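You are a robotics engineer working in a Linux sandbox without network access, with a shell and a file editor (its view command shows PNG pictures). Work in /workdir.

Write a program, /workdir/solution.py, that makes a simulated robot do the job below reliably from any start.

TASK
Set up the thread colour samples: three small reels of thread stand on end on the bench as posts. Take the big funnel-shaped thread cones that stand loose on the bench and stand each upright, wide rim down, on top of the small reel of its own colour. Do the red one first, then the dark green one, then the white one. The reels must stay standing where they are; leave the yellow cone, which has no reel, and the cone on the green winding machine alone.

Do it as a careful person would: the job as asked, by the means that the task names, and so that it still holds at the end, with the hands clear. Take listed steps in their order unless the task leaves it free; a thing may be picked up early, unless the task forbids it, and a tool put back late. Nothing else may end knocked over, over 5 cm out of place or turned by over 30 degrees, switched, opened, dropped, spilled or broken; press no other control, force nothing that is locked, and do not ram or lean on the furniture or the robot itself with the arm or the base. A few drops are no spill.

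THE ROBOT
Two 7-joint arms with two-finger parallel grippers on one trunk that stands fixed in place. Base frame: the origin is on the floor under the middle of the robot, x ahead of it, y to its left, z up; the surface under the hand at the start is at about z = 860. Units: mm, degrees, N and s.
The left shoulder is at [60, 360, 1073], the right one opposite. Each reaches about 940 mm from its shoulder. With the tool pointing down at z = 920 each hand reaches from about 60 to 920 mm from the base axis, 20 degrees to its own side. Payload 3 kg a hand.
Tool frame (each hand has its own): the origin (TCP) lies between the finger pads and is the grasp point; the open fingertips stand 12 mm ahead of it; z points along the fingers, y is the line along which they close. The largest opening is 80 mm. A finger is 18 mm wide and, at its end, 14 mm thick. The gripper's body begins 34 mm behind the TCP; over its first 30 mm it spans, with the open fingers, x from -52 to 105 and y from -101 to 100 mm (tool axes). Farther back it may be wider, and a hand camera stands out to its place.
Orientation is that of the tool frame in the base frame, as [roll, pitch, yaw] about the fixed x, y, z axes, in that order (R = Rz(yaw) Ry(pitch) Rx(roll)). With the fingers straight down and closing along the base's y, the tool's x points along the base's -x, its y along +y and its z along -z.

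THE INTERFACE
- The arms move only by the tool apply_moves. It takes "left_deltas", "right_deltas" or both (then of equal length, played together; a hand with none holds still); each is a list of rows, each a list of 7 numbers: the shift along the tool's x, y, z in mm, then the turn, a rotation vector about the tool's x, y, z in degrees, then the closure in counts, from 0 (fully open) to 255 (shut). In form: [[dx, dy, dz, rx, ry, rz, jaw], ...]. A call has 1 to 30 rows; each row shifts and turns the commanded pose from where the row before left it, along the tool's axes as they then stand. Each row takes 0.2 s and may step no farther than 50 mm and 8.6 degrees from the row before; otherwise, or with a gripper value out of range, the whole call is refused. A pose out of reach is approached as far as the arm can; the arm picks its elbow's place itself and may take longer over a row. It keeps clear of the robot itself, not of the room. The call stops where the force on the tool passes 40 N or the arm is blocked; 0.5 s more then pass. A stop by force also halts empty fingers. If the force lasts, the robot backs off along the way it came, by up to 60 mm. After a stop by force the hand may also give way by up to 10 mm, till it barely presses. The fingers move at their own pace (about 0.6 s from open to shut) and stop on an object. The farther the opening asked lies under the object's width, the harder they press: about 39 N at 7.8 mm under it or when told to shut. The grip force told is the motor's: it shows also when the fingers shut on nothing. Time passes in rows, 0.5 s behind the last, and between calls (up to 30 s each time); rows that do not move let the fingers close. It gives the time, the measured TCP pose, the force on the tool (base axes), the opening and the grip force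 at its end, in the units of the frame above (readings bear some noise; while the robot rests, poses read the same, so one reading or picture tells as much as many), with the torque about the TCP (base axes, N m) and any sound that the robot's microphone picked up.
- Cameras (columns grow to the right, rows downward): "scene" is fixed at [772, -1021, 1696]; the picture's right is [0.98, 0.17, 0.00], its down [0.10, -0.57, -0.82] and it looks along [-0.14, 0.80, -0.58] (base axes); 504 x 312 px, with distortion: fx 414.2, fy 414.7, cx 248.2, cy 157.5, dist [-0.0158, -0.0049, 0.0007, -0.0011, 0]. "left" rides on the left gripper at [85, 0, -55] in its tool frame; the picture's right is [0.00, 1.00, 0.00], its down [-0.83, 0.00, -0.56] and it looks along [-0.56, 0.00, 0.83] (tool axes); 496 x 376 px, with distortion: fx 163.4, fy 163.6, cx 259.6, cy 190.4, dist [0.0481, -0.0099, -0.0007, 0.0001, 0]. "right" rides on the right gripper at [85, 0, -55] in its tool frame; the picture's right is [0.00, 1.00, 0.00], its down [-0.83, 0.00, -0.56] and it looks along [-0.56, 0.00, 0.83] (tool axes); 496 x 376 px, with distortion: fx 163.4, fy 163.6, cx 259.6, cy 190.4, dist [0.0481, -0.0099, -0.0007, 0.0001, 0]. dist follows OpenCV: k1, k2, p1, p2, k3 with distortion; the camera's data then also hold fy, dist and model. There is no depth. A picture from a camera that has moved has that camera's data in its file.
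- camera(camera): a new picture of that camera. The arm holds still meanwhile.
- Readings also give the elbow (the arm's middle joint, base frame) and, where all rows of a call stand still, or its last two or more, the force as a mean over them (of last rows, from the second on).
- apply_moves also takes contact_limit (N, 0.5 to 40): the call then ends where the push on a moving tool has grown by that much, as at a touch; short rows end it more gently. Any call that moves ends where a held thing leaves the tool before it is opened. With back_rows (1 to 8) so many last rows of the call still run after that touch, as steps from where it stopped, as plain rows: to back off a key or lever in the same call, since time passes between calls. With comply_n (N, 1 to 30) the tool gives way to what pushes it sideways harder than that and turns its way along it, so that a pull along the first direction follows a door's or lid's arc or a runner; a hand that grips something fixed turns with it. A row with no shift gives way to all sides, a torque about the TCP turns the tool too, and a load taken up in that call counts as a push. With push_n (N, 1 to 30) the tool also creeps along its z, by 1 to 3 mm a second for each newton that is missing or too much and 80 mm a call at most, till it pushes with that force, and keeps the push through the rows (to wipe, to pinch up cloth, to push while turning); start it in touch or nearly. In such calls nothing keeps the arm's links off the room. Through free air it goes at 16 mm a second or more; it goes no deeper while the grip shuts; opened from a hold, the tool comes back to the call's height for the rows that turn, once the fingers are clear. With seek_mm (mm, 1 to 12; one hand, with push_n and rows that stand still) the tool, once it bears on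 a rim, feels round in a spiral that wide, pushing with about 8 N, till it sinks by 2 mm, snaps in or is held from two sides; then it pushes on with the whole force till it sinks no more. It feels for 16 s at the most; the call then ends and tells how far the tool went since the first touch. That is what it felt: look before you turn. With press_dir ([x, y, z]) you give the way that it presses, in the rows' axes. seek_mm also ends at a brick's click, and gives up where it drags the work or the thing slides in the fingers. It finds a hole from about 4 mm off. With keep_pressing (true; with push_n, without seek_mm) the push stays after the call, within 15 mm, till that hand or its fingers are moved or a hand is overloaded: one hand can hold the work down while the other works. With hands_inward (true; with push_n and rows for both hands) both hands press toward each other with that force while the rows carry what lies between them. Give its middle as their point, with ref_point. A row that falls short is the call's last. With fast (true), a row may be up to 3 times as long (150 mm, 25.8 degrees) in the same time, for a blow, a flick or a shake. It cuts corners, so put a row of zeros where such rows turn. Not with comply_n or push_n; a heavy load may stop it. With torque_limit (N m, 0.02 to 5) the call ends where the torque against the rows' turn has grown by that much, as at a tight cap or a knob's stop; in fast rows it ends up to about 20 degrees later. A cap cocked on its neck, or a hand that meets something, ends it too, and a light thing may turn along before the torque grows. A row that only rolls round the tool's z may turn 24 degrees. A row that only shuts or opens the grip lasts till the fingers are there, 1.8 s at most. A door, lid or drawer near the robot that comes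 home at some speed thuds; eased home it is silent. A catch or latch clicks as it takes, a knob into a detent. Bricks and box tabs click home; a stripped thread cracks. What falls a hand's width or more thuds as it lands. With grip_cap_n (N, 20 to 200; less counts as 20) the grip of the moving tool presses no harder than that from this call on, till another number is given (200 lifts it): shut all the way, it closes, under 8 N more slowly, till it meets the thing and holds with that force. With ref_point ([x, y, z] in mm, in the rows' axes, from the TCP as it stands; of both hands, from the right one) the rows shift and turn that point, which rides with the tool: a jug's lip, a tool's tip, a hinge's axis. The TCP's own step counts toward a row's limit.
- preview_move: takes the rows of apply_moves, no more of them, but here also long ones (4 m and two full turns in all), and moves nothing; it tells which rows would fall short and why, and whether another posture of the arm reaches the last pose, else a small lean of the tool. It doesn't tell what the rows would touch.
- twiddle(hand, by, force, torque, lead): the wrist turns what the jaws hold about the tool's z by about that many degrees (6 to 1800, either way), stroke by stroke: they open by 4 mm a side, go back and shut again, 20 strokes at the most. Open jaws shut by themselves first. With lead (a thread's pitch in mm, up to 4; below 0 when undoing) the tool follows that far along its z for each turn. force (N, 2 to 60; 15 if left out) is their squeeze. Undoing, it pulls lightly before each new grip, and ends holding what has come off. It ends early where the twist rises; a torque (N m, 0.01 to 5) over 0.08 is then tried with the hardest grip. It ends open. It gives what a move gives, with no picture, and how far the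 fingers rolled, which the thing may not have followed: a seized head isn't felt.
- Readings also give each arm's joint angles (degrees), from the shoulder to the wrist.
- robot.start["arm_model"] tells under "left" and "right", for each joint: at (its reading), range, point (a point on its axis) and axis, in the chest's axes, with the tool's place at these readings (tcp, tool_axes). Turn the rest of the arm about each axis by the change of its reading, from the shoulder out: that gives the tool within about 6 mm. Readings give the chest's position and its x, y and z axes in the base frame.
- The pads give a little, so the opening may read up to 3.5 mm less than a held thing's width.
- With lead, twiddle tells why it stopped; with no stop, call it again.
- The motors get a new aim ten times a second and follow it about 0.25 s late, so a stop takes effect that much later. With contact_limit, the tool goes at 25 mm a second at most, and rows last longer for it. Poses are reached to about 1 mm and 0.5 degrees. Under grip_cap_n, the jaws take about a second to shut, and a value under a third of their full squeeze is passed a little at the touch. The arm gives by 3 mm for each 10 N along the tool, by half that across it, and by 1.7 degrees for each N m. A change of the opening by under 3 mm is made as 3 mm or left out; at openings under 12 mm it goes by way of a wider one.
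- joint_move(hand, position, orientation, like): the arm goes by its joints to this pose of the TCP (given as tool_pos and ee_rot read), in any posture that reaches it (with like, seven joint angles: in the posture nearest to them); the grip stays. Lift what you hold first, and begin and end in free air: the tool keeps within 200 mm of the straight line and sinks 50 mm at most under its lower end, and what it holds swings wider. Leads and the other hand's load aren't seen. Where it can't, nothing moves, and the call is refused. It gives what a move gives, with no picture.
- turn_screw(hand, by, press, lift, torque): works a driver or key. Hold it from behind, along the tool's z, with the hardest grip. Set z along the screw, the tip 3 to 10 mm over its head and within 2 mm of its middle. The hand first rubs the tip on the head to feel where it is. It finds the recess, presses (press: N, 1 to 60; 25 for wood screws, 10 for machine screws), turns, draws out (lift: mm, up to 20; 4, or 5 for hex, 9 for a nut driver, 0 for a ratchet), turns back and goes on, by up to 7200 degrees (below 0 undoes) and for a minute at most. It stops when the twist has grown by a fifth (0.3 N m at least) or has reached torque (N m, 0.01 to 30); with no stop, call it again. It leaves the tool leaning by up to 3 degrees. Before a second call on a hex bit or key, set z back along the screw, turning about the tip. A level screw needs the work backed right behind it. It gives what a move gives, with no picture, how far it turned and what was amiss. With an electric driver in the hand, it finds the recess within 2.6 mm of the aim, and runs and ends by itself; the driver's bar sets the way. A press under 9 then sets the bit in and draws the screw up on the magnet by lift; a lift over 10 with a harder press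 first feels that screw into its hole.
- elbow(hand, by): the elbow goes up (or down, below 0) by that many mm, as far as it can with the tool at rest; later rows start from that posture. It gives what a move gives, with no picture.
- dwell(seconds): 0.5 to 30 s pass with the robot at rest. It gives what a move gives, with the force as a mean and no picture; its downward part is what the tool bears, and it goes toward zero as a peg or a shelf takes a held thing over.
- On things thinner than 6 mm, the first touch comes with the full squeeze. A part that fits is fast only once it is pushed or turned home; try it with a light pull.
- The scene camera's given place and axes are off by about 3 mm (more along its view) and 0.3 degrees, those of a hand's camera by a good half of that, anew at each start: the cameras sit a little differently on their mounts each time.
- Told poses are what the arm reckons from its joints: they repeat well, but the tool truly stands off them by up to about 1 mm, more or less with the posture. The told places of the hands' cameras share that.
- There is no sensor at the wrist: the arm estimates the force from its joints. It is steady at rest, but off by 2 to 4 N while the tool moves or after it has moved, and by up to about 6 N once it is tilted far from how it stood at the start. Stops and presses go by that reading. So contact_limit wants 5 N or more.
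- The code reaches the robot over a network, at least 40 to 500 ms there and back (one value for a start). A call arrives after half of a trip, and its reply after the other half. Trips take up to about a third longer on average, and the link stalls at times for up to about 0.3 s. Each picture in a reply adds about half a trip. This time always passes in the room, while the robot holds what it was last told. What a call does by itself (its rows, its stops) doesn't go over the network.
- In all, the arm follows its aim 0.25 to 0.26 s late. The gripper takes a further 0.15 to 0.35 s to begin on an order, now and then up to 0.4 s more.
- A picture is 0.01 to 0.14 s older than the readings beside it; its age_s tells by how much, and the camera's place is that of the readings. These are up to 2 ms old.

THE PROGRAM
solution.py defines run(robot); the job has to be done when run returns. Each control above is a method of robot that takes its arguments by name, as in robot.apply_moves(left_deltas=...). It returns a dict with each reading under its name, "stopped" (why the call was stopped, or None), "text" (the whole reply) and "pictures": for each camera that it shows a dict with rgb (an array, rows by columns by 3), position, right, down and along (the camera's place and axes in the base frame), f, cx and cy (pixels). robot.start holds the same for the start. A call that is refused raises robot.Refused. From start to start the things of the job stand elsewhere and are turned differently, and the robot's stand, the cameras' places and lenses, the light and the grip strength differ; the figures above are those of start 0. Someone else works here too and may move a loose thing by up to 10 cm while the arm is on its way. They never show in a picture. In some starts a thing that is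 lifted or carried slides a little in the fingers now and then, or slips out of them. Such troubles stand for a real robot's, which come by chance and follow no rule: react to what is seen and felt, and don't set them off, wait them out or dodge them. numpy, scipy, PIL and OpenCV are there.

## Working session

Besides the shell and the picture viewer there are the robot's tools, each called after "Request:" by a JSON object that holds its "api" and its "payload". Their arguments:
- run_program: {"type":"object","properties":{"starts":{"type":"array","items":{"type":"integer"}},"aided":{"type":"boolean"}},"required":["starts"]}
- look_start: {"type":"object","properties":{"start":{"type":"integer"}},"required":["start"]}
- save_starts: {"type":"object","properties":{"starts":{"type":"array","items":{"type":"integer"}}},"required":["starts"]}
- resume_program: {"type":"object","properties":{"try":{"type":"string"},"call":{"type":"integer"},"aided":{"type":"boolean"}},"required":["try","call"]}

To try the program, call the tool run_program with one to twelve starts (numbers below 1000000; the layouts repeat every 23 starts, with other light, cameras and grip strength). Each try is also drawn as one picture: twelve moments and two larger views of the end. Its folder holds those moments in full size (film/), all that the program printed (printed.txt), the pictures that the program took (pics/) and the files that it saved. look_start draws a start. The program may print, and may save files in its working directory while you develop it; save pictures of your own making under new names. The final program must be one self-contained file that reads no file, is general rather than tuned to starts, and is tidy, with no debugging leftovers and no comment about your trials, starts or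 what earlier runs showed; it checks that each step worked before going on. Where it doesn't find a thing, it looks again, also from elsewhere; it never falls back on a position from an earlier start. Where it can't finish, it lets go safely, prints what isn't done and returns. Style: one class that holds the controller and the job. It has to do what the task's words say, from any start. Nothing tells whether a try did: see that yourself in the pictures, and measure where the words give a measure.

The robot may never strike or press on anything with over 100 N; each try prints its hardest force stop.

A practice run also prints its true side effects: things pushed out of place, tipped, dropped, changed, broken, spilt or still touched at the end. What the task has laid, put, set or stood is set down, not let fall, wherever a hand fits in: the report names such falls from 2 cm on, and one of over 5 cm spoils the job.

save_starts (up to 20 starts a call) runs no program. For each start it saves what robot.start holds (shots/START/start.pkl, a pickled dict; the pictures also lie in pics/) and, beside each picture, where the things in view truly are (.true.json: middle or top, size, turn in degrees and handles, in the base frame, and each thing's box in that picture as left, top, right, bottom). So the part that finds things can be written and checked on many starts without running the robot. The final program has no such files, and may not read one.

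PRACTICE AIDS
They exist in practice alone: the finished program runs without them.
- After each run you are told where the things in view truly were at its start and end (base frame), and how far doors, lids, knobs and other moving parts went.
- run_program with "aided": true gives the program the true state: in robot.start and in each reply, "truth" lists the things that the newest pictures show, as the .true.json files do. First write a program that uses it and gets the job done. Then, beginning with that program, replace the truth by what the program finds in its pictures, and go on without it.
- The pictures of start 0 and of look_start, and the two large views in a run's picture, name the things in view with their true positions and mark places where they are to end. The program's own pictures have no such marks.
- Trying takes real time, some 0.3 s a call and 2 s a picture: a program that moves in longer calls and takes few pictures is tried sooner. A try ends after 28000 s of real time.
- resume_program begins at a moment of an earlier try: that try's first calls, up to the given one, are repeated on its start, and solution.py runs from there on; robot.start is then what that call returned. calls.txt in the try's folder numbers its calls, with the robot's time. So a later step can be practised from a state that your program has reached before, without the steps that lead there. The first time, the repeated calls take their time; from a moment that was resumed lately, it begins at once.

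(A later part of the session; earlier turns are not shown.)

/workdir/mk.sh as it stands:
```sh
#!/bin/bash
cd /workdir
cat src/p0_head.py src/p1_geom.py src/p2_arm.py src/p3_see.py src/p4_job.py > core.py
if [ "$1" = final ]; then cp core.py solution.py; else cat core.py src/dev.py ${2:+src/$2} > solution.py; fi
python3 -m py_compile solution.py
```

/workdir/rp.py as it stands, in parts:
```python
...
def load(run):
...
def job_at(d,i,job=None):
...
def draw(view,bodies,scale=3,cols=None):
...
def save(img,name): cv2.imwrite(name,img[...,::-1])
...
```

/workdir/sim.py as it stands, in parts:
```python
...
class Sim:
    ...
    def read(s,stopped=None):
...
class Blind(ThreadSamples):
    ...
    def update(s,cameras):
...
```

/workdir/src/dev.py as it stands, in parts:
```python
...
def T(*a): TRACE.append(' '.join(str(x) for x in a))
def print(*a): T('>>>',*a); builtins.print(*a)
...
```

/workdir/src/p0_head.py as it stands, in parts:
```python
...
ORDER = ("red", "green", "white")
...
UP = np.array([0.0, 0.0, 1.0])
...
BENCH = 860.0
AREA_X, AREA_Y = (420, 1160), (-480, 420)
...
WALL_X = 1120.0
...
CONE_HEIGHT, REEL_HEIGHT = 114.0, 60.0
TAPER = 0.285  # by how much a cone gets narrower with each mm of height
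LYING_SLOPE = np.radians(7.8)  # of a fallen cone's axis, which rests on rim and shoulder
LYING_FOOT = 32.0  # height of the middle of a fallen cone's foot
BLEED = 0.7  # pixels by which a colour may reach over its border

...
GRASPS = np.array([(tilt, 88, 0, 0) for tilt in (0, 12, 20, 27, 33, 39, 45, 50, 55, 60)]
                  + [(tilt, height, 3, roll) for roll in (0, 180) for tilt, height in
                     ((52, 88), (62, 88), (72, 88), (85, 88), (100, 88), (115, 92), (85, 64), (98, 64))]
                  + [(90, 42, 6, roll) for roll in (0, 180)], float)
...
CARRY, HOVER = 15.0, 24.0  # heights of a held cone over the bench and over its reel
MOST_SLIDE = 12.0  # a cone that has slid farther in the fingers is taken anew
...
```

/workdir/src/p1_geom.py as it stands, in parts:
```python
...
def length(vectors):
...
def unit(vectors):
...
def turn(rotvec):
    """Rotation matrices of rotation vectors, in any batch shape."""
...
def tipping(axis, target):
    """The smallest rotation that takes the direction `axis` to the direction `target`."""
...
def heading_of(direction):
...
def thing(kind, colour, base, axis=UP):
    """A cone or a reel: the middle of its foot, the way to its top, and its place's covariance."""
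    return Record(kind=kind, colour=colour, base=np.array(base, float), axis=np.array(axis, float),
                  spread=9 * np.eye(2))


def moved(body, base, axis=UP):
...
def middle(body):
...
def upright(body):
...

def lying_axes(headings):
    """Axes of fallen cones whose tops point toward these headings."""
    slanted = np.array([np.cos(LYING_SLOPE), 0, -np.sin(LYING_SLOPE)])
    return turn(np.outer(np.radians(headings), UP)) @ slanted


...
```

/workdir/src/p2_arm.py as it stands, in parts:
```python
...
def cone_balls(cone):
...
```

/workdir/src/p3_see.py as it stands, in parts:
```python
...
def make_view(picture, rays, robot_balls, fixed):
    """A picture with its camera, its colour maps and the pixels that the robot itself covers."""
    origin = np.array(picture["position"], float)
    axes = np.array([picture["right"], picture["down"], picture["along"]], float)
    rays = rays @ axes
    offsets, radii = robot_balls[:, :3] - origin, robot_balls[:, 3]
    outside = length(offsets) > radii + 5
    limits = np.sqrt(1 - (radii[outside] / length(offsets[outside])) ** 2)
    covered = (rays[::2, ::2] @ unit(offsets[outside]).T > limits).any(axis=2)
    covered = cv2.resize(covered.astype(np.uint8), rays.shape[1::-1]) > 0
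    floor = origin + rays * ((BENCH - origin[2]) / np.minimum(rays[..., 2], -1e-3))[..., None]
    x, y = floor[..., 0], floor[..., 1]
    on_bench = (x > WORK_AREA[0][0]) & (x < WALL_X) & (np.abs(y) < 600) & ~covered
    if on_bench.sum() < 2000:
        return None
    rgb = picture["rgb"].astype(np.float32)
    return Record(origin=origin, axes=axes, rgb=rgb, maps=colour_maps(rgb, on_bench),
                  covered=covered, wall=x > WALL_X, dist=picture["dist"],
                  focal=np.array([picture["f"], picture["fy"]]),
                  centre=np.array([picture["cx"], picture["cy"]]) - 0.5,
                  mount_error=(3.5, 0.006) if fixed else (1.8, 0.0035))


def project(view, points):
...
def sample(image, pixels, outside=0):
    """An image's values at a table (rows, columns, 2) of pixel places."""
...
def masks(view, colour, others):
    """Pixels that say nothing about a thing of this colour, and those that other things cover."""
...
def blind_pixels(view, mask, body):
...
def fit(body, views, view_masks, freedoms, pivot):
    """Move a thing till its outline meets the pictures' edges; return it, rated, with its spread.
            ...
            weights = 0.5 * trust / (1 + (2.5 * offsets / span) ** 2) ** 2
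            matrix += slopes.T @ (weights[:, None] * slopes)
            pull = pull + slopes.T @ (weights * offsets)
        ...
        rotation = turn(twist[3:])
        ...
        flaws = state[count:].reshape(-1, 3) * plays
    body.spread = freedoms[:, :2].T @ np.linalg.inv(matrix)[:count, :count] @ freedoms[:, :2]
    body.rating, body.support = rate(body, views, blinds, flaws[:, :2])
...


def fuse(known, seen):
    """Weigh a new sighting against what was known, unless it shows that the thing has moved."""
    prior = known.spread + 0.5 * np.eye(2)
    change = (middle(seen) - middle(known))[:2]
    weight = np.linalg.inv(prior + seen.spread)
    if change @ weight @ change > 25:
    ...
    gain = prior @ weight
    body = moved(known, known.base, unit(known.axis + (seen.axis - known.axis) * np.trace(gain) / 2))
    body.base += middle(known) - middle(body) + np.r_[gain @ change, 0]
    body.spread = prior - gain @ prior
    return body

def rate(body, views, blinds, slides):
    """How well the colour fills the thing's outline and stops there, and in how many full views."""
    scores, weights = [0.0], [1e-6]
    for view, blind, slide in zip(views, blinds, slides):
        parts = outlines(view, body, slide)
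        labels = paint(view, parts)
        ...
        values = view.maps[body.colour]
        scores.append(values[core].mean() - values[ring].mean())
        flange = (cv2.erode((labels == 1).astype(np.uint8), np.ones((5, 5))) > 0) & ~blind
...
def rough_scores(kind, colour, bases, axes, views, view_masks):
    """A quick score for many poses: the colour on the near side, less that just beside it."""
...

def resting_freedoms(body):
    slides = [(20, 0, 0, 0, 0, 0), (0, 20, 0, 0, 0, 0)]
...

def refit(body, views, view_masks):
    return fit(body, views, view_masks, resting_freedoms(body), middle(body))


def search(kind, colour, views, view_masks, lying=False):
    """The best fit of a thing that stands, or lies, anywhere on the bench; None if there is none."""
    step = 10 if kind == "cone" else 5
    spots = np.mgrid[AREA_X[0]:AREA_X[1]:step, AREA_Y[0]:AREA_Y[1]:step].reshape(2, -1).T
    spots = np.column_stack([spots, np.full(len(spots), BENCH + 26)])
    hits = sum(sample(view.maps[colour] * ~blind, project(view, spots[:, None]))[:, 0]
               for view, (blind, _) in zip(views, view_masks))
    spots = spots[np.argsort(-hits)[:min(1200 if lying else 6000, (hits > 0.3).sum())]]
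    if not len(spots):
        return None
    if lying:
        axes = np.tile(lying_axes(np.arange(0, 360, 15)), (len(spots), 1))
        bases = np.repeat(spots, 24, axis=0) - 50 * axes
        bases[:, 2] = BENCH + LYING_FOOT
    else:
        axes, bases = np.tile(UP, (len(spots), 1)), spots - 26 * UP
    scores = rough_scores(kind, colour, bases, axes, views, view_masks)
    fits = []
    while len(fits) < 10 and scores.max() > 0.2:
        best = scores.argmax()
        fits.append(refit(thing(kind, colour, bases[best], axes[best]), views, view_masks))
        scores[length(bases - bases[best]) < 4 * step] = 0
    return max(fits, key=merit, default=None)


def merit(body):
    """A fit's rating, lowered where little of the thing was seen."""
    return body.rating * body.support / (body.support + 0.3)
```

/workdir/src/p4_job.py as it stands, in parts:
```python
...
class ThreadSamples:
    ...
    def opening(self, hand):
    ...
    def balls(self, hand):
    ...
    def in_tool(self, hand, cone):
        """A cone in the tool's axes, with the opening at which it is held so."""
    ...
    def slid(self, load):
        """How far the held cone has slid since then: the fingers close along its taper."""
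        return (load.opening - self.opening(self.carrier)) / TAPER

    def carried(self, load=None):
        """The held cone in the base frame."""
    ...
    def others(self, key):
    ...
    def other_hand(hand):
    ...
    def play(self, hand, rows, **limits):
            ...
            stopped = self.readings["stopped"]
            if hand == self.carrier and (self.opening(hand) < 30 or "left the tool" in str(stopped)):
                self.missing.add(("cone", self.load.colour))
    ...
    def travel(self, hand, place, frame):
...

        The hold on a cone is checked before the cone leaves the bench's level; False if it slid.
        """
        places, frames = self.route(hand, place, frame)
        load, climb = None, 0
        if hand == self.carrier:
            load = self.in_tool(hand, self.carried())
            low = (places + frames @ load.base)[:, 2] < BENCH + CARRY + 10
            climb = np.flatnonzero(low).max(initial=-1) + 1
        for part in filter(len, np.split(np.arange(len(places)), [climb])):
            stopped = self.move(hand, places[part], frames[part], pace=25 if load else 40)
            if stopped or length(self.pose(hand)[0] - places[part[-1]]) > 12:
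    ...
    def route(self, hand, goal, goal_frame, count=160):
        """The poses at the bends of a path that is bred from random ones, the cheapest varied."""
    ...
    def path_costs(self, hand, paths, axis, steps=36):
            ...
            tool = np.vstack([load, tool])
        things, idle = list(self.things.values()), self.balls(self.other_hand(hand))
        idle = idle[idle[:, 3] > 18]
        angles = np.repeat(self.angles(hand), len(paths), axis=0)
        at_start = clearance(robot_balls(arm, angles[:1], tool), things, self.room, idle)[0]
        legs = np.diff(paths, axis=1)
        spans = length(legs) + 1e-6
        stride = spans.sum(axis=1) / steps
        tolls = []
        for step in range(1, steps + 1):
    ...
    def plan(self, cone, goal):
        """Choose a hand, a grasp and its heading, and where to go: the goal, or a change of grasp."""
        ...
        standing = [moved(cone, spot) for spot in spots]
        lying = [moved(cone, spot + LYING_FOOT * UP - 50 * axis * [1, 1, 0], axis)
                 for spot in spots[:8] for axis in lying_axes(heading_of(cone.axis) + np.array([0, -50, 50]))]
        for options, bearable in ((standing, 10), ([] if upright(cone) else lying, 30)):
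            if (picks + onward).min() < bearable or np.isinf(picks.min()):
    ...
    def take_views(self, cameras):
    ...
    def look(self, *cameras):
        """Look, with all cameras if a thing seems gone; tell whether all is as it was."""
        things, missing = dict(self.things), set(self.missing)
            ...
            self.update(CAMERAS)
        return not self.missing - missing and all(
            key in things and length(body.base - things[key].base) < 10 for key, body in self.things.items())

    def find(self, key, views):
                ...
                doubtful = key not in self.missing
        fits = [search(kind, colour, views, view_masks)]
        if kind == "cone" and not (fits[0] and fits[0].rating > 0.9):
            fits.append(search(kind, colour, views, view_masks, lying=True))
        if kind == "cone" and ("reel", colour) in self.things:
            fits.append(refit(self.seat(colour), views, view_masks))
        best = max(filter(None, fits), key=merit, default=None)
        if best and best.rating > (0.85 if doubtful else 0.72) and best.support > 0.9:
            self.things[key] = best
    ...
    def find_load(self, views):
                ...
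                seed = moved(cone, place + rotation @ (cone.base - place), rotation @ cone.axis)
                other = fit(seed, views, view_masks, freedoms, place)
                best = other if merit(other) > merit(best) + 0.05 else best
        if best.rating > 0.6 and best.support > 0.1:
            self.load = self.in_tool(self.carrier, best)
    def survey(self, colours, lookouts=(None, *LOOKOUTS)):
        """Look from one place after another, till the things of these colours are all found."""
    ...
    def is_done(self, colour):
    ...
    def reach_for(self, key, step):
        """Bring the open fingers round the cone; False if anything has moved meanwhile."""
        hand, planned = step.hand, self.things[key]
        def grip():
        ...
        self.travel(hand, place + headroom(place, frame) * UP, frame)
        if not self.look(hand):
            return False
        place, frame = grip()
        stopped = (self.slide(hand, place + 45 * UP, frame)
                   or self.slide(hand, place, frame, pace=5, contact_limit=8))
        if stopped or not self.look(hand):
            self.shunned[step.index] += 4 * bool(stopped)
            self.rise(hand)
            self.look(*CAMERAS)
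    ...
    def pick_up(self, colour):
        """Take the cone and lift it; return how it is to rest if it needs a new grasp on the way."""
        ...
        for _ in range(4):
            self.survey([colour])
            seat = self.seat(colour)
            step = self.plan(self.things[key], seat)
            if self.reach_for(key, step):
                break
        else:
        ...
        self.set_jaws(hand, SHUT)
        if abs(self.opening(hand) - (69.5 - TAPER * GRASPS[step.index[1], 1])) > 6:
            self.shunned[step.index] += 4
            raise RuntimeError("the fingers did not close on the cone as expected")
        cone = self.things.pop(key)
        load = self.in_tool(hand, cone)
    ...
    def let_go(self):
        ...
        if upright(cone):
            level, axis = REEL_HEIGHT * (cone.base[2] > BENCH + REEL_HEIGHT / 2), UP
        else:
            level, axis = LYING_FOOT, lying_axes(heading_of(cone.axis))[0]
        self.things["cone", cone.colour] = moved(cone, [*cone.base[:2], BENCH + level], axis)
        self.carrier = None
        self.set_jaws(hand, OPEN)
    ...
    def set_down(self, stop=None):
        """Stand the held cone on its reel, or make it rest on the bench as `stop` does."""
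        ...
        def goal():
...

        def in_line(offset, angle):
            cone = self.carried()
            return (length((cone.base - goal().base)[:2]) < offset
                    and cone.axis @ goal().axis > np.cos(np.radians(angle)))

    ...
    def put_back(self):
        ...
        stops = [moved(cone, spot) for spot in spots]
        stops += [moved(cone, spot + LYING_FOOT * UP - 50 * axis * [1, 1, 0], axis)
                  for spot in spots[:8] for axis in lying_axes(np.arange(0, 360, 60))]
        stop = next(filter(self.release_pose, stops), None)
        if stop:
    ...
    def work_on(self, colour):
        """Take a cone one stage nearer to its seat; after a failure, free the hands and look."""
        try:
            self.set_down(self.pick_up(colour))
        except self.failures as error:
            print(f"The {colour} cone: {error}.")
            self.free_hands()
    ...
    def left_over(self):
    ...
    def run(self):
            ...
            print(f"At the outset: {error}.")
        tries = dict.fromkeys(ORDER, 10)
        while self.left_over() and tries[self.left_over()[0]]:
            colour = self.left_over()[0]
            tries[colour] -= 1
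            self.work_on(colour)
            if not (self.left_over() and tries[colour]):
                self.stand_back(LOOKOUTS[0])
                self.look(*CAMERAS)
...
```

View /workdir/v/a.png

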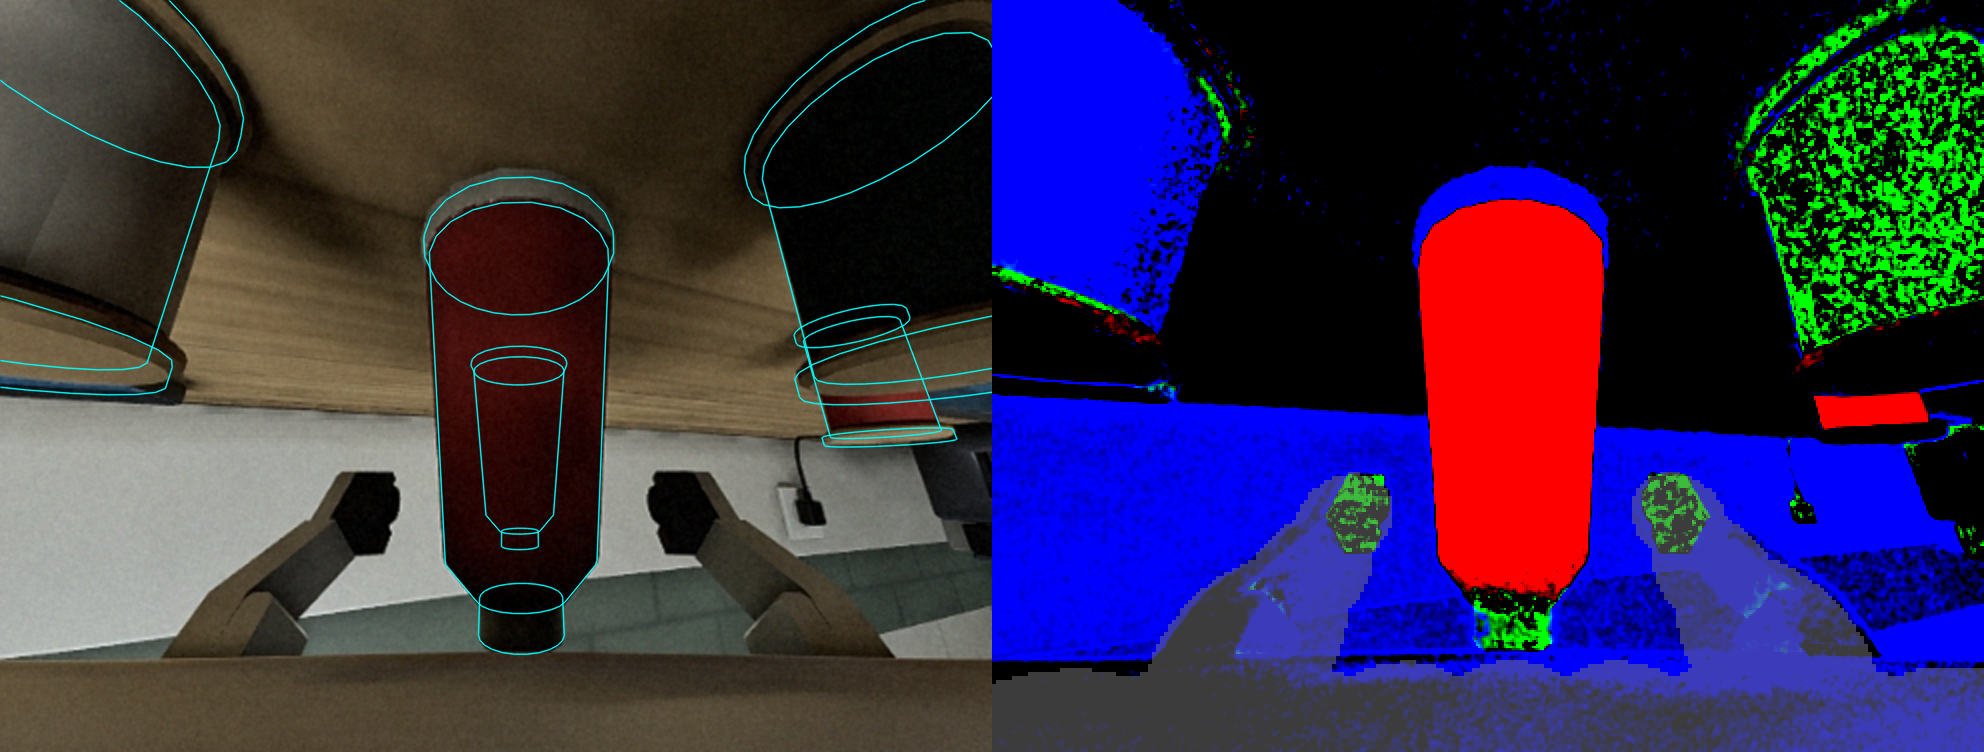

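```bash
cd /workdir && export OMP_NUM_THREADS=1 OPENBLAS_NUM_THREADS=1 && cat > t1.py <<'E'
from rp import *
np.set_printoptions(precision=2,suppress=True)
d=load('009_start23')
job,e=job_at(d,23)
print([t for t in e['truth'] if 'cone' in t['name'] and t['tilt']>20 or 'screen' in t['name']])
views=job.take_views([c for c,_ in e['pics']])
vm=[masks(v,'white',job.others(('cone','white'))) for v in views]
b=search('cone','white',views,vm,True); print(b.base,b.axis,b.rating,b.support)
ims=[]
for v in views:
    a=draw(v,[b],4)
    m=(np.dstack([v.maps['red'],v.maps['green'],v.maps['white']])*255).astype(np.uint8); m[v.covered]=m[v.covered]//2+60
    m=cv2.resize(m,None,fx=4,fy=4,interpolation=cv2.INTER_NEAREST)
    c=(project(v,np.array([771,-309,902.]))*4).astype(int)
    pad=lambda a: np.pad(a,((200,200),(200,200),(0,0)))[c[1]:c[1]+400,c[0]:c[0]+400]
    ims.append(np.vstack([pad(a),pad(m)]))
save(np.hstack(ims),'v/a.png')
E
python3 t1.py
```

```text
[{'name': 'thread cone', 'centre': [771.0, -309.0, 902.0], 'size': [66.0, 63.0, 114.0], 'yaw': 124.0, 'tilt': 78, 'foot_top_z': [850.0, 954.0]}, {'name': 'coated screen', 'centre': [750.0, 320.0, 871.0], 'size': [250.0, 320.0, 22.0], 'yaw': -90.0, 'tilt': 0, 'foot_top_z': [860.0, 882.0]}, {'name': 'bare screen', 'centre': [750.0, -451.0, 871.0], 'size': [250.0, 320.0, 22.0], 'yaw': -90.0, 'tilt': 0, 'foot_top_z': [860.0, 882.0]}]
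[ 793.61 -254.2   892.  ] [-0.16 -0.98 -0.14] 0.5843680937276337 3.000001
```

View /workdir/v/a.png

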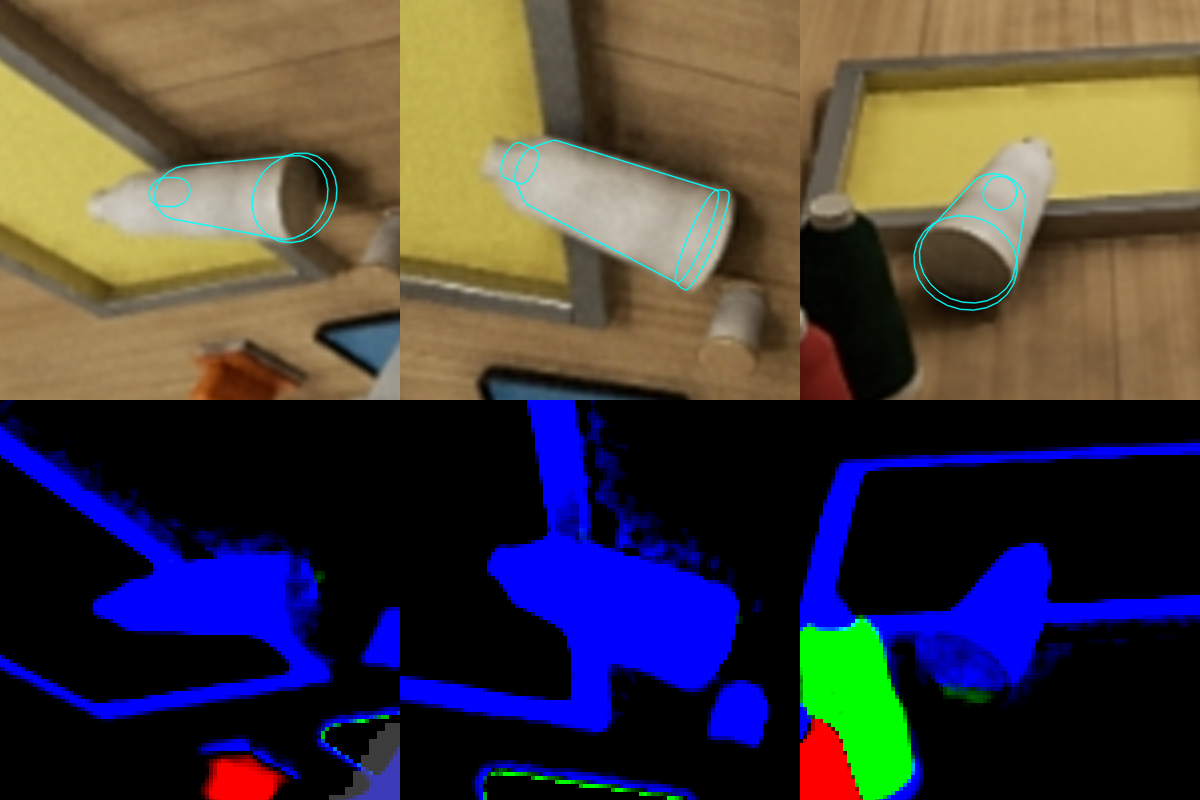

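```bash
cd /workdir && cp -r src v/src_v3 && python3 - <<'E'
import re
def sub(f,a,b,n=1):
    s=open(f).read(); assert s.count(a)>=1,(f,a); assert n!=1 or s.count(a)==1,(f,a,s.count(a)); open(f,'w').write(s.replace(a,b))
H,G,A,S,J=['src/'+n for n in('p0_head.py','p1_geom.py','p2_arm.py','p3_see.py','p4_job.py')]
sub(H,'''TAPER = 0.285  # by how much a cone gets narrower with each mm of height
LYING_SLOPE = np.radians(7.8)  # of a fallen cone's axis, which rests on rim and shoulder
LYING_FOOT = 32.0  # height of the middle of a fallen cone's foot
''','''
# How a cone may rest, as the height of its foot's middle and the angle of its axis from upright.
STANDING, LYING = (0, 0), (32, 97.8)
PROPPED = ((54, 109), (32, 78), (27, 55), (13, 22))
''')
sub(G,'''                  spread=9 * np.eye(2))''','''                  spread=9 * np.eye(3))''')
sub(G,'''def lying_axes(headings):
    """Axes of fallen cones whose tops point toward these headings."""
    slanted = np.array([np.cos(LYING_SLOPE), 0, -np.sin(LYING_SLOPE)])
    return turn(np.outer(np.radians(headings), UP)) @ slanted
''','''def resting(spots, headings, rest):
    """Feet and axes of cones that rest over these spots with their tops toward these headings."""
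    height, angle = rest[0], np.radians(rest[1])
    axes = turn(np.multiply.outer(np.radians(headings), UP)) @ [np.sin(angle), 0, np.cos(angle)]
    return (spots - CONE_HEIGHT / 2 * axes) * [1, 1, 0] + (BENCH + height) * UP, axes


def grip_height(opening):
    """The height on a cone at which the shut fingers are so far apart."""
    return min(120, (69.5 - opening) / 0.285)
''')
sub(S,'''                  covered=covered, wall=x > WALL_X, dist=picture["dist"],''','''                  covered=covered, wall=x > WALL_X, dark=cv2.blur(rgb, (3, 3)).max(axis=2) < 22,
                  dist=picture["dist"],''')
sub(S,'''    body.spread = freedoms[:, :2].T @ np.linalg.inv(matrix)[:count, :count] @ freedoms[:, :2]''','''    body.spread = freedoms[:, :3].T @ np.linalg.inv(matrix)[:count, :count] @ freedoms[:, :3]''')
sub(S,'''    prior = known.spread + 0.5 * np.eye(2)
    change = (middle(seen) - middle(known))[:2]
''','''    prior = known.spread + 0.5 * np.eye(3)
    change = middle(seen) - middle(known)
''')
sub(S,'''    body = moved(known, known.base, unit(known.axis + (seen.axis - known.axis) * np.trace(gain) / 2))
    body.base += middle(known) - middle(body) + np.r_[gain @ change, 0]
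''','''    body = moved(known, known.base, unit(known.axis + (seen.axis - known.axis) * gain.diagonal()[:2].mean()))
    body.base += middle(known) - middle(body) + gain @ change
''')
sub(S,'''    """How well the colour fills the thing's outline and stops there, and in how many full views."""''','''    """How well the colour fills the thing's outline and stops there, and in how many full views.

    Deep shadow, which shows no colour, speaks neither for the thing nor against it.
    """''')
sub(S,'''        scores.append(values[core].mean() - values[ring].mean())''','''        scores.append(np.maximum(values[core], view.dark[core] / 2).mean() - values[ring].mean())''')
s=open(S).read(); i=s.index('def resting_freedoms'); j=s.index('def merit')
s=s[:i]+'''def refit(body, views, view_masks):
    """Fit a thing at rest: one that stands may slide, one that lies also turn, any other also tip."""
    angle = np.degrees(np.arccos(min(1, body.axis[2])))
    freedoms = [(20, 0, 0, 0, 0, 0), (0, 20, 0, 0, 0, 0)]
    if abs(angle - LYING[1]) < 0.1:
        freedoms += [(0, 0, 0, 0, 0, 0.3)]
    elif angle > 0.1:
        freedoms += [(0, 0, 8, 0, 0, 0)] + [(0, 0, 0, *axis) for axis in 0.25 * tipping(UP, body.axis).T[:2]]
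    return fit(body, views, view_masks, freedoms, middle(body))


def search(kind, colour, views, view_masks, rest, count=10):
    """The best fit of a thing that rests so anywhere on the bench; None if there is none."""
    step = 10 if kind == "cone" else 5
    headings = np.arange(0, 360, 360 if rest == STANDING else 15)
    spots = np.mgrid[AREA_X[0]:AREA_X[1]:step, AREA_Y[0]:AREA_Y[1]:step].reshape(2, -1).T
    spots = np.column_stack([spots, np.full(len(spots), BENCH + (45 if rest in PROPPED else 26))])
    hits = sum(sample(view.maps[colour] * ~blind, project(view, spots[:, None]))[:, 0]
               for view, (blind, _) in zip(views, view_masks))
    spots = spots[np.argsort(-hits)[:min(6000 if rest == STANDING else 1200, (hits > 0.3).sum())]]
    if not len(spots):
        return None
    bases, axes = resting(np.repeat(spots, len(headings), axis=0), np.tile(headings, len(spots)), rest)
    scores = rough_scores(kind, colour, bases, axes, views, view_masks)
    fits = []
    while len(fits) < count and scores.max() > 0.2:
        best = scores.argmax()
        fits.append(refit(thing(kind, colour, bases[best], axes[best]), views, view_masks))
        scores[length(bases - bases[best]) < 4 * step] = 0
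    return max(fits, key=merit, default=None)


'''+s[j:]
open(S,'w').write(s)

sub(J,'''        return (load.opening - self.opening(self.carrier)) / TAPER''','''        return grip_height(self.opening(self.carrier)) - grip_height(load.opening)''')
sub(J,'''(self.opening(hand) < 30 or''','''(self.opening(hand) < 12 or''')
sub(J,'''        The hold on a cone is checked before the cone leaves the bench's level; False if it slid.
        """
        places, frames = self.route(hand, place, frame)
        load, climb = None, 0
        if hand == self.carrier:
            load = self.in_tool(hand, self.carried())
            low = (places + frames @ load.base)[:, 2] < BENCH + CARRY + 10
            climb = np.flatnonzero(low).max(initial=-1) + 1
        for part in filter(len, np.split(np.arange(len(places)), [climb])):
''','''        The hold on a cone is checked before the cone leaves the bench's level and before it comes
        over its goal; False if it slid.
        """
        places, frames = self.route(hand, place, frame)
        load, checks = None, []
        if hand == self.carrier:
            load = self.in_tool(hand, self.carried())
            feet = places + frames @ load.base
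            low, beside = feet[:, 2] < BENCH + CARRY + 10, length((feet - feet[-1])[:, :2]) > 55
            checks = sorted(np.flatnonzero(flags).max(initial=-1) + 1 for flags in (low, low | beside))
        for part in filter(len, np.split(np.arange(len(places)), checks)):
''')
sub(J,'''        if hand == self.carrier:
            load = cone_balls(self.in_tool(hand, self.carried()))
            tool = np.vstack([load, tool])
        things, idle = list(self.things.values()), self.balls(self.other_hand(hand))
''','''        things, idle = list(self.things.values()), self.balls(self.other_hand(hand))
        if hand == self.carrier:
            load = cone_balls(self.in_tool(hand, self.carried()))
            tool = np.vstack([load, tool])
            if ("reel", self.load.colour) in self.things:
                reel = self.things["reel", self.load.colour]
                things.append(moved(reel, reel.base + MOST_SLIDE * UP))
''')
sub(J,'''        lying = [moved(cone, spot + LYING_FOOT * UP - 50 * axis * [1, 1, 0], axis)
                 for spot in spots[:8] for axis in lying_axes(heading_of(cone.axis) + np.array([0, -50, 50]))]
''','''        lying = [moved(cone, *resting(spot, heading_of(cone.axis) + veer, LYING))
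                 for spot in spots[:8] for veer in (0, -50, 50)]
''')
sub(J,'''        """Look, with all cameras if a thing seems gone; tell whether all is as it was."""''','''        """Look, with all cameras if a thing seems gone; False if one is seen in a new place."""''')
sub(J,'''        return not self.missing - missing and all(
            key in things and length(body.base - things[key].base) < 10 for key, body in self.things.items())
''','''        return all(key in things and length(body.base - things[key].base) < 10
                   for key, body in self.things.items())
''')
sub(J,'''        fits = [search(kind, colour, views, view_masks)]
        if kind == "cone" and not (fits[0] and fits[0].rating > 0.9):
            fits.append(search(kind, colour, views, view_masks, lying=True))
        if kind == "cone" and ("reel", colour) in self.things:
            fits.append(refit(self.seat(colour), views, view_masks))
        best = max(filter(None, fits), key=merit, default=None)
''','''        best = search(kind, colour, views, view_masks, STANDING)
        if kind == "cone" and ("reel", colour) in self.things:
            best = better(best, refit(self.seat(colour), views, view_masks))
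        if kind == "cone" and merit(best) < 0.85:
            best = better(best, search(kind, colour, views, view_masks, LYING))
        if kind == "cone" and merit(best) < 0.8 and len(views) > 1:
            fits = [search(kind, colour, views, view_masks, rest, 4) for rest in PROPPED]
            best = better(best, max(fits, key=merit), 0.05)
''')
sub(S,'''    return body.rating * body.support / (body.support + 0.3)
''','''    return body.rating * body.support / (body.support + 0.3) if body else -1


def better(first, second, margin=0):
    return second if merit(second) > merit(first) + margin else first
''')
sub(J,'''                other = fit(seed, views, view_masks, freedoms, place)
                best = other if merit(other) > merit(best) + 0.05 else best
''','''                best = better(best, fit(seed, views, view_masks, freedoms, place), 0.05)
''')
sub(J,'''        """Bring the open fingers round the cone; False if anything has moved meanwhile."""''','''        """Bring the open fingers round the cone; False if it is gone or anything has moved."""''')
sub(J,'''        if not self.look(hand):
            return False
        place, frame = grip()
''','''        if not self.look(hand) or key in self.missing:
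            return False
        place, frame = grip()
''')
sub(J,'''        if stopped or not self.look(hand):
            self.shunned[step.index] += 4 * bool(stopped)
''','''        if stopped or not self.look(hand) or key in self.missing:
''')
sub(J,'''            self.survey([colour])
            seat = self.seat(colour)
            step = self.plan(self.things[key], seat)
''','''            self.survey([colour])
            seat = self.seat(colour)
            step = self.plan(self.things[key], seat)
            self.shunned[step.index] += 4
''')
sub(J,'''        if abs(self.opening(hand) - (69.5 - TAPER * GRASPS[step.index[1], 1])) > 6:
            self.shunned[step.index] += 4
            raise RuntimeError("the fingers did not close on the cone as expected")
''','''        if abs(grip_height(self.opening(hand)) - GRASPS[step.index[1], 1]) > 21:
            raise RuntimeError("the fingers did not close on the cone as expected")
        self.shunned[step.index] -= 4
''')
sub(J,'''            level, axis = REEL_HEIGHT * (cone.base[2] > BENCH + REEL_HEIGHT / 2), UP
        else:
            level, axis = LYING_FOOT, lying_axes(heading_of(cone.axis))[0]
        self.things["cone", cone.colour] = moved(cone, [*cone.base[:2], BENCH + level], axis)
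''','''            level = BENCH + REEL_HEIGHT * (cone.base[2] > BENCH + REEL_HEIGHT / 2)
            cone = moved(cone, [*cone.base[:2], level])
        else:
            cone = moved(cone, *resting(middle(cone), heading_of(cone.axis), LYING))
        self.things["cone", cone.colour] = cone
''')
sub(J,'''        stops += [moved(cone, spot + LYING_FOOT * UP - 50 * axis * [1, 1, 0], axis)
                  for spot in spots[:8] for axis in lying_axes(np.arange(0, 360, 60))]
''','''        stops += [moved(cone, *resting(spot, heading, LYING)) for spot in spots[:8] for heading in range(0, 360, 60)]
''')
sub(J,'''        def in_line(offset, angle):
            cone = self.carried()
            return (length((cone.base - goal().base)[:2]) < offset
''','''        def in_line(offset, angle):
            cone = self.carried()
            return ((stop or ("reel", colour) not in self.missing) and length((cone.base - goal().base)[:2]) < offset
''')
sub(J,'''        try:
            self.set_down(self.pick_up(colour))
''','''        try:
            self.survey([colour])
            if not self.is_done(colour):
                self.set_down(self.pick_up(colour))
''')
sub(J,'''        tries = dict.fromkeys(ORDER, 10)
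        while self.left_over() and tries[self.left_over()[0]]:
            colour = self.left_over()[0]
            tries[colour] -= 1
            self.work_on(colour)
            if not (self.left_over() and tries[colour]):
''','''        tries = dict.fromkeys(ORDER, 12)
        while self.left_over() and tries[self.left_over()[0]] > 0:
            colour = self.left_over()[0]
            self.work_on(colour)
            tries[colour] -= 3 if self.missing & {("cone", colour), ("reel", colour)} else 1
            if not (self.left_over() and tries[colour] > 0):
''')
E
grep -n "LYING_\|lying_axes\|TAPER\|lying=" src/p*.py *.py | grep -v "^core\|^solution"
```

```text
mc.py:10:            ax=lying_axes(rng.uniform(0,360,1))[0]
mc.py:11:            c=thing('cone',col,p+LYING_FOOT*UP-50*ax*[1,1,0],ax)
sim.py:57:                        s.w[h]=69.5-TAPER*hh; s.held=(h,k,(c.base-pp)@ff,c.axis@ff); s.pending=0 if upright(c) else s.swing
sim.py:63:                    else: c.axis=lying_axes(heading_of(c.axis))[0]; c.base[2]=BENCH+LYING_FOOT
```

```bash
cd /workdir && export OMP_NUM_THREADS=1 OPENBLAS_NUM_THREADS=1 && sed -i 's/69.5-TAPER\*hh/69.5-0.285*hh/; s/else: c.axis=lying_axes(heading_of(c.axis))\[0\]; c.base\[2\]=BENCH+LYING_FOOT/else: c.base,c.axis=resting(middle(c),heading_of(c.axis),LYING)/' sim.py && cat mc.py && ./mk.sh && cat > t1.py <<'E'
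from rp import *
import time
np.set_printoptions(precision=2,suppress=True)
def fix(job):
    for b in job.things.values():
        if b.spread.shape==(2,2): s=np.zeros((3,3)); s[:2,:2]=b.spread; b.spread=s
d=load('009_start23')
for i in range(21,30):
    job,e=job_at(d,i); fix(job); job.room+=1
    t=time.time(); job.update([c for c,_ in e['pics']])
    b=job.things.get(('cone','white'))
    print(i,job.missing,b and (middle(b)-[771,-309,902],np.degrees(np.arccos(b.axis[2])).round(),heading_of(b.axis).round(),round(b.rating,2),round(b.support,1),np.sqrt(b.spread.diagonal())),round(time.time()-t,1))
d=load('009_start2')
for i in (5,9,13,17):
    job,e=job_at(d,i); fix(job); job.room+=1
    job.update([c for c,_ in e['pics']]); print(i,job.missing)
E
python3 t1.py
```

```text
from sim import *
def make(seed):
    rng=np.random.default_rng(seed); n=seed%23; info={}
    def prep(sim,job):
        th=sim.things; i=rng.integers(3); col=ORDER[i]
        for c in ORDER[:i]: th['cone',c].base=th['reel',c].base+60*UP; job.seated.add(c)
        a,b=th['cone',col].base,th['reel',col].base
        while True:
            p=a+(b-a)*rng.random()+np.r_[rng.normal(0,70,2),0]
            ax=lying_axes(rng.uniform(0,360,1))[0]
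            c=thing('cone',col,p+LYING_FOOT*UP-50*ax*[1,1,0],ax)
            if p[0]>520 and -250<p[1]<170 and min(gaps(cone_balls(c),o).min() for k,o in th.items() if k!=('cone',col))>0: break
        th['cone',col]=c; sim.swing=rng.choice([0,8,15,25]); info.update(p=p.round(),h=round(heading_of(ax)),sw=sim.swing,gap=round(min(gaps(cone_balls(c),o).min() for k,o in th.items() if k!=('cone',col))))
    return n,prep,info
if __name__=='__main__':
    v='-v' in sys.argv
    for seed in [int(a) for a in sys.argv[1:] if a!='-v']:
        n,prep,info=make(seed); ok,s=trial(n,v,prep)
        print(f"s{seed}",info['p'][:2],'h',info['h'],'sw',info['sw'],'gap',info['gap'],s,flush=True)
21 {('cone', 'white')} None 1.3
22 {('cone', 'white')} None 1.3
23 set() (array([-1.36,  7.82,  1.86]), np.float64(81.0), np.float64(-112.0), np.float64(0.78), 3.0, array([2.71, 2.91, 3.06])) 1.3
24 {('cone', 'white')} None 1.2
25 {('cone', 'white')} None 1.4
26 {('cone', 'white')} None 1.4
27 {('cone', 'white')} None 1.2
28 {('cone', 'white')} None 1.2
29 {('cone', 'white')} None 1.2
5 set()
9 set()
13 set()
17 set()
```

```bash
cd /workdir && export OMP_NUM_THREADS=1 OPENBLAS_NUM_THREADS=1 && cat > t1.py <<'E'
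from rp import *
np.set_printoptions(precision=2,suppress=True)
d=load('009_start23')
rows=[]
for i in (21,24,25):
    job,e=job_at(d,i)
    views=job.take_views([c for c,_ in e['pics']])
    vm=[masks(v,'white',job.others(('cone','white'))) for v in views]
    for rest in (LYING,*PROPPED):
        b=search('cone','white',views,vm,rest,4); print(i,rest,middle(b)-[771,-309,902],np.degrees(np.arccos(b.axis[2])).round(),heading_of(b.axis).round(),round(b.rating,2))
    ax=resting(np.zeros(3),-112,(32,78))[1]
    b=refit(thing('cone','white',np.array([771,-309,902])-57*ax,ax),views,vm); print('  true seed',middle(b)-[771,-309,902],np.degrees(np.arccos(b.axis[2])).round(),heading_of(b.axis).round(),round(b.rating,2),[round(rate(b,[v],[blind_pixels(v,m,b)],[0])[0],2) for v,m in zip(views,vm)])
    ims=[]
    for v in views:
        a=draw(v,[b],3)
        m=(np.dstack([v.maps['red'],v.maps['green'],v.maps['white']])*255).astype(np.uint8); m[v.covered]=m[v.covered]//2+60
        m=cv2.resize(m,None,fx=3,fy=3,interpolation=cv2.INTER_NEAREST)
        c=(project(v,np.array([771,-309,902.]))*3).astype(int)
        pad=lambda a: np.pad(a,((130,330),(130,330),(0,0)))[c[1]:c[1]+260,c[0]:c[0]+260]
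        ims.append(np.hstack([pad(a),pad(m)]))
    rows.append(np.hstack(ims))
save(np.vstack(rows),'v/a.png')
E
python3 t1.py
```

```text
21 (32, 97.8) [-176.81  -67.22  -17.74] 98.0 72.0 0.37
21 (54, 109) [-173.41  -56.32  -10.05] 106.0 75.0 0.4
21 (32, 78) [19.68 49.91  8.66] 79.0 60.0 0.51
21 (27, 55) [-151.2  -108.16   21.13] 51.0 78.0 0.25
21 (13, 22) [ 0.47 25.47 27.03] 15.0 119.0 0.59
  true seed [-2.48  1.39  3.6 ] 78.0 -114.0 0.72 [np.float64(0.47), np.float64(0.74), np.float64(0.74)]
24 (32, 97.8) [-116.89  525.43  -17.74] 98.0 -12.0 0.47
24 (54, 109) [-119.95  503.41   -5.41] 108.0 168.0 0.33
24 (32, 78) [-1.36 13.53  5.29] 79.0 -114.0 0.69
24 (27, 55) [-6.74  7.55 12.79] 54.0 -132.0 0.64
24 (13, 22) [-5.3  20.94 17.16] 32.0 -158.0 0.57
  true seed [-0.88  3.2   0.44] 80.0 -113.0 0.77 [np.float64(0.76), np.float64(0.77), np.float64(0.0)]
25 (32, 97.8) [-172.09  -66.29  -17.74] 98.0 74.0 0.37
25 (54, 109) [-171.02  -68.6    -7.72] 101.0 77.0 0.33
25 (32, 78) [-25.91  48.39   2.19] 73.0 160.0 0.53
25 (27, 55) [ 6.27 70.46 14.85] 57.0 108.0 0.52
25 (13, 22) [-2.46 27.03 23.67] 29.0 -155.0 0.54
  true seed [-2.24  3.28  0.88] 81.0 -113.0 0.75 [np.float64(0.71), np.float64(0.81), np.float64(0.76)]
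```

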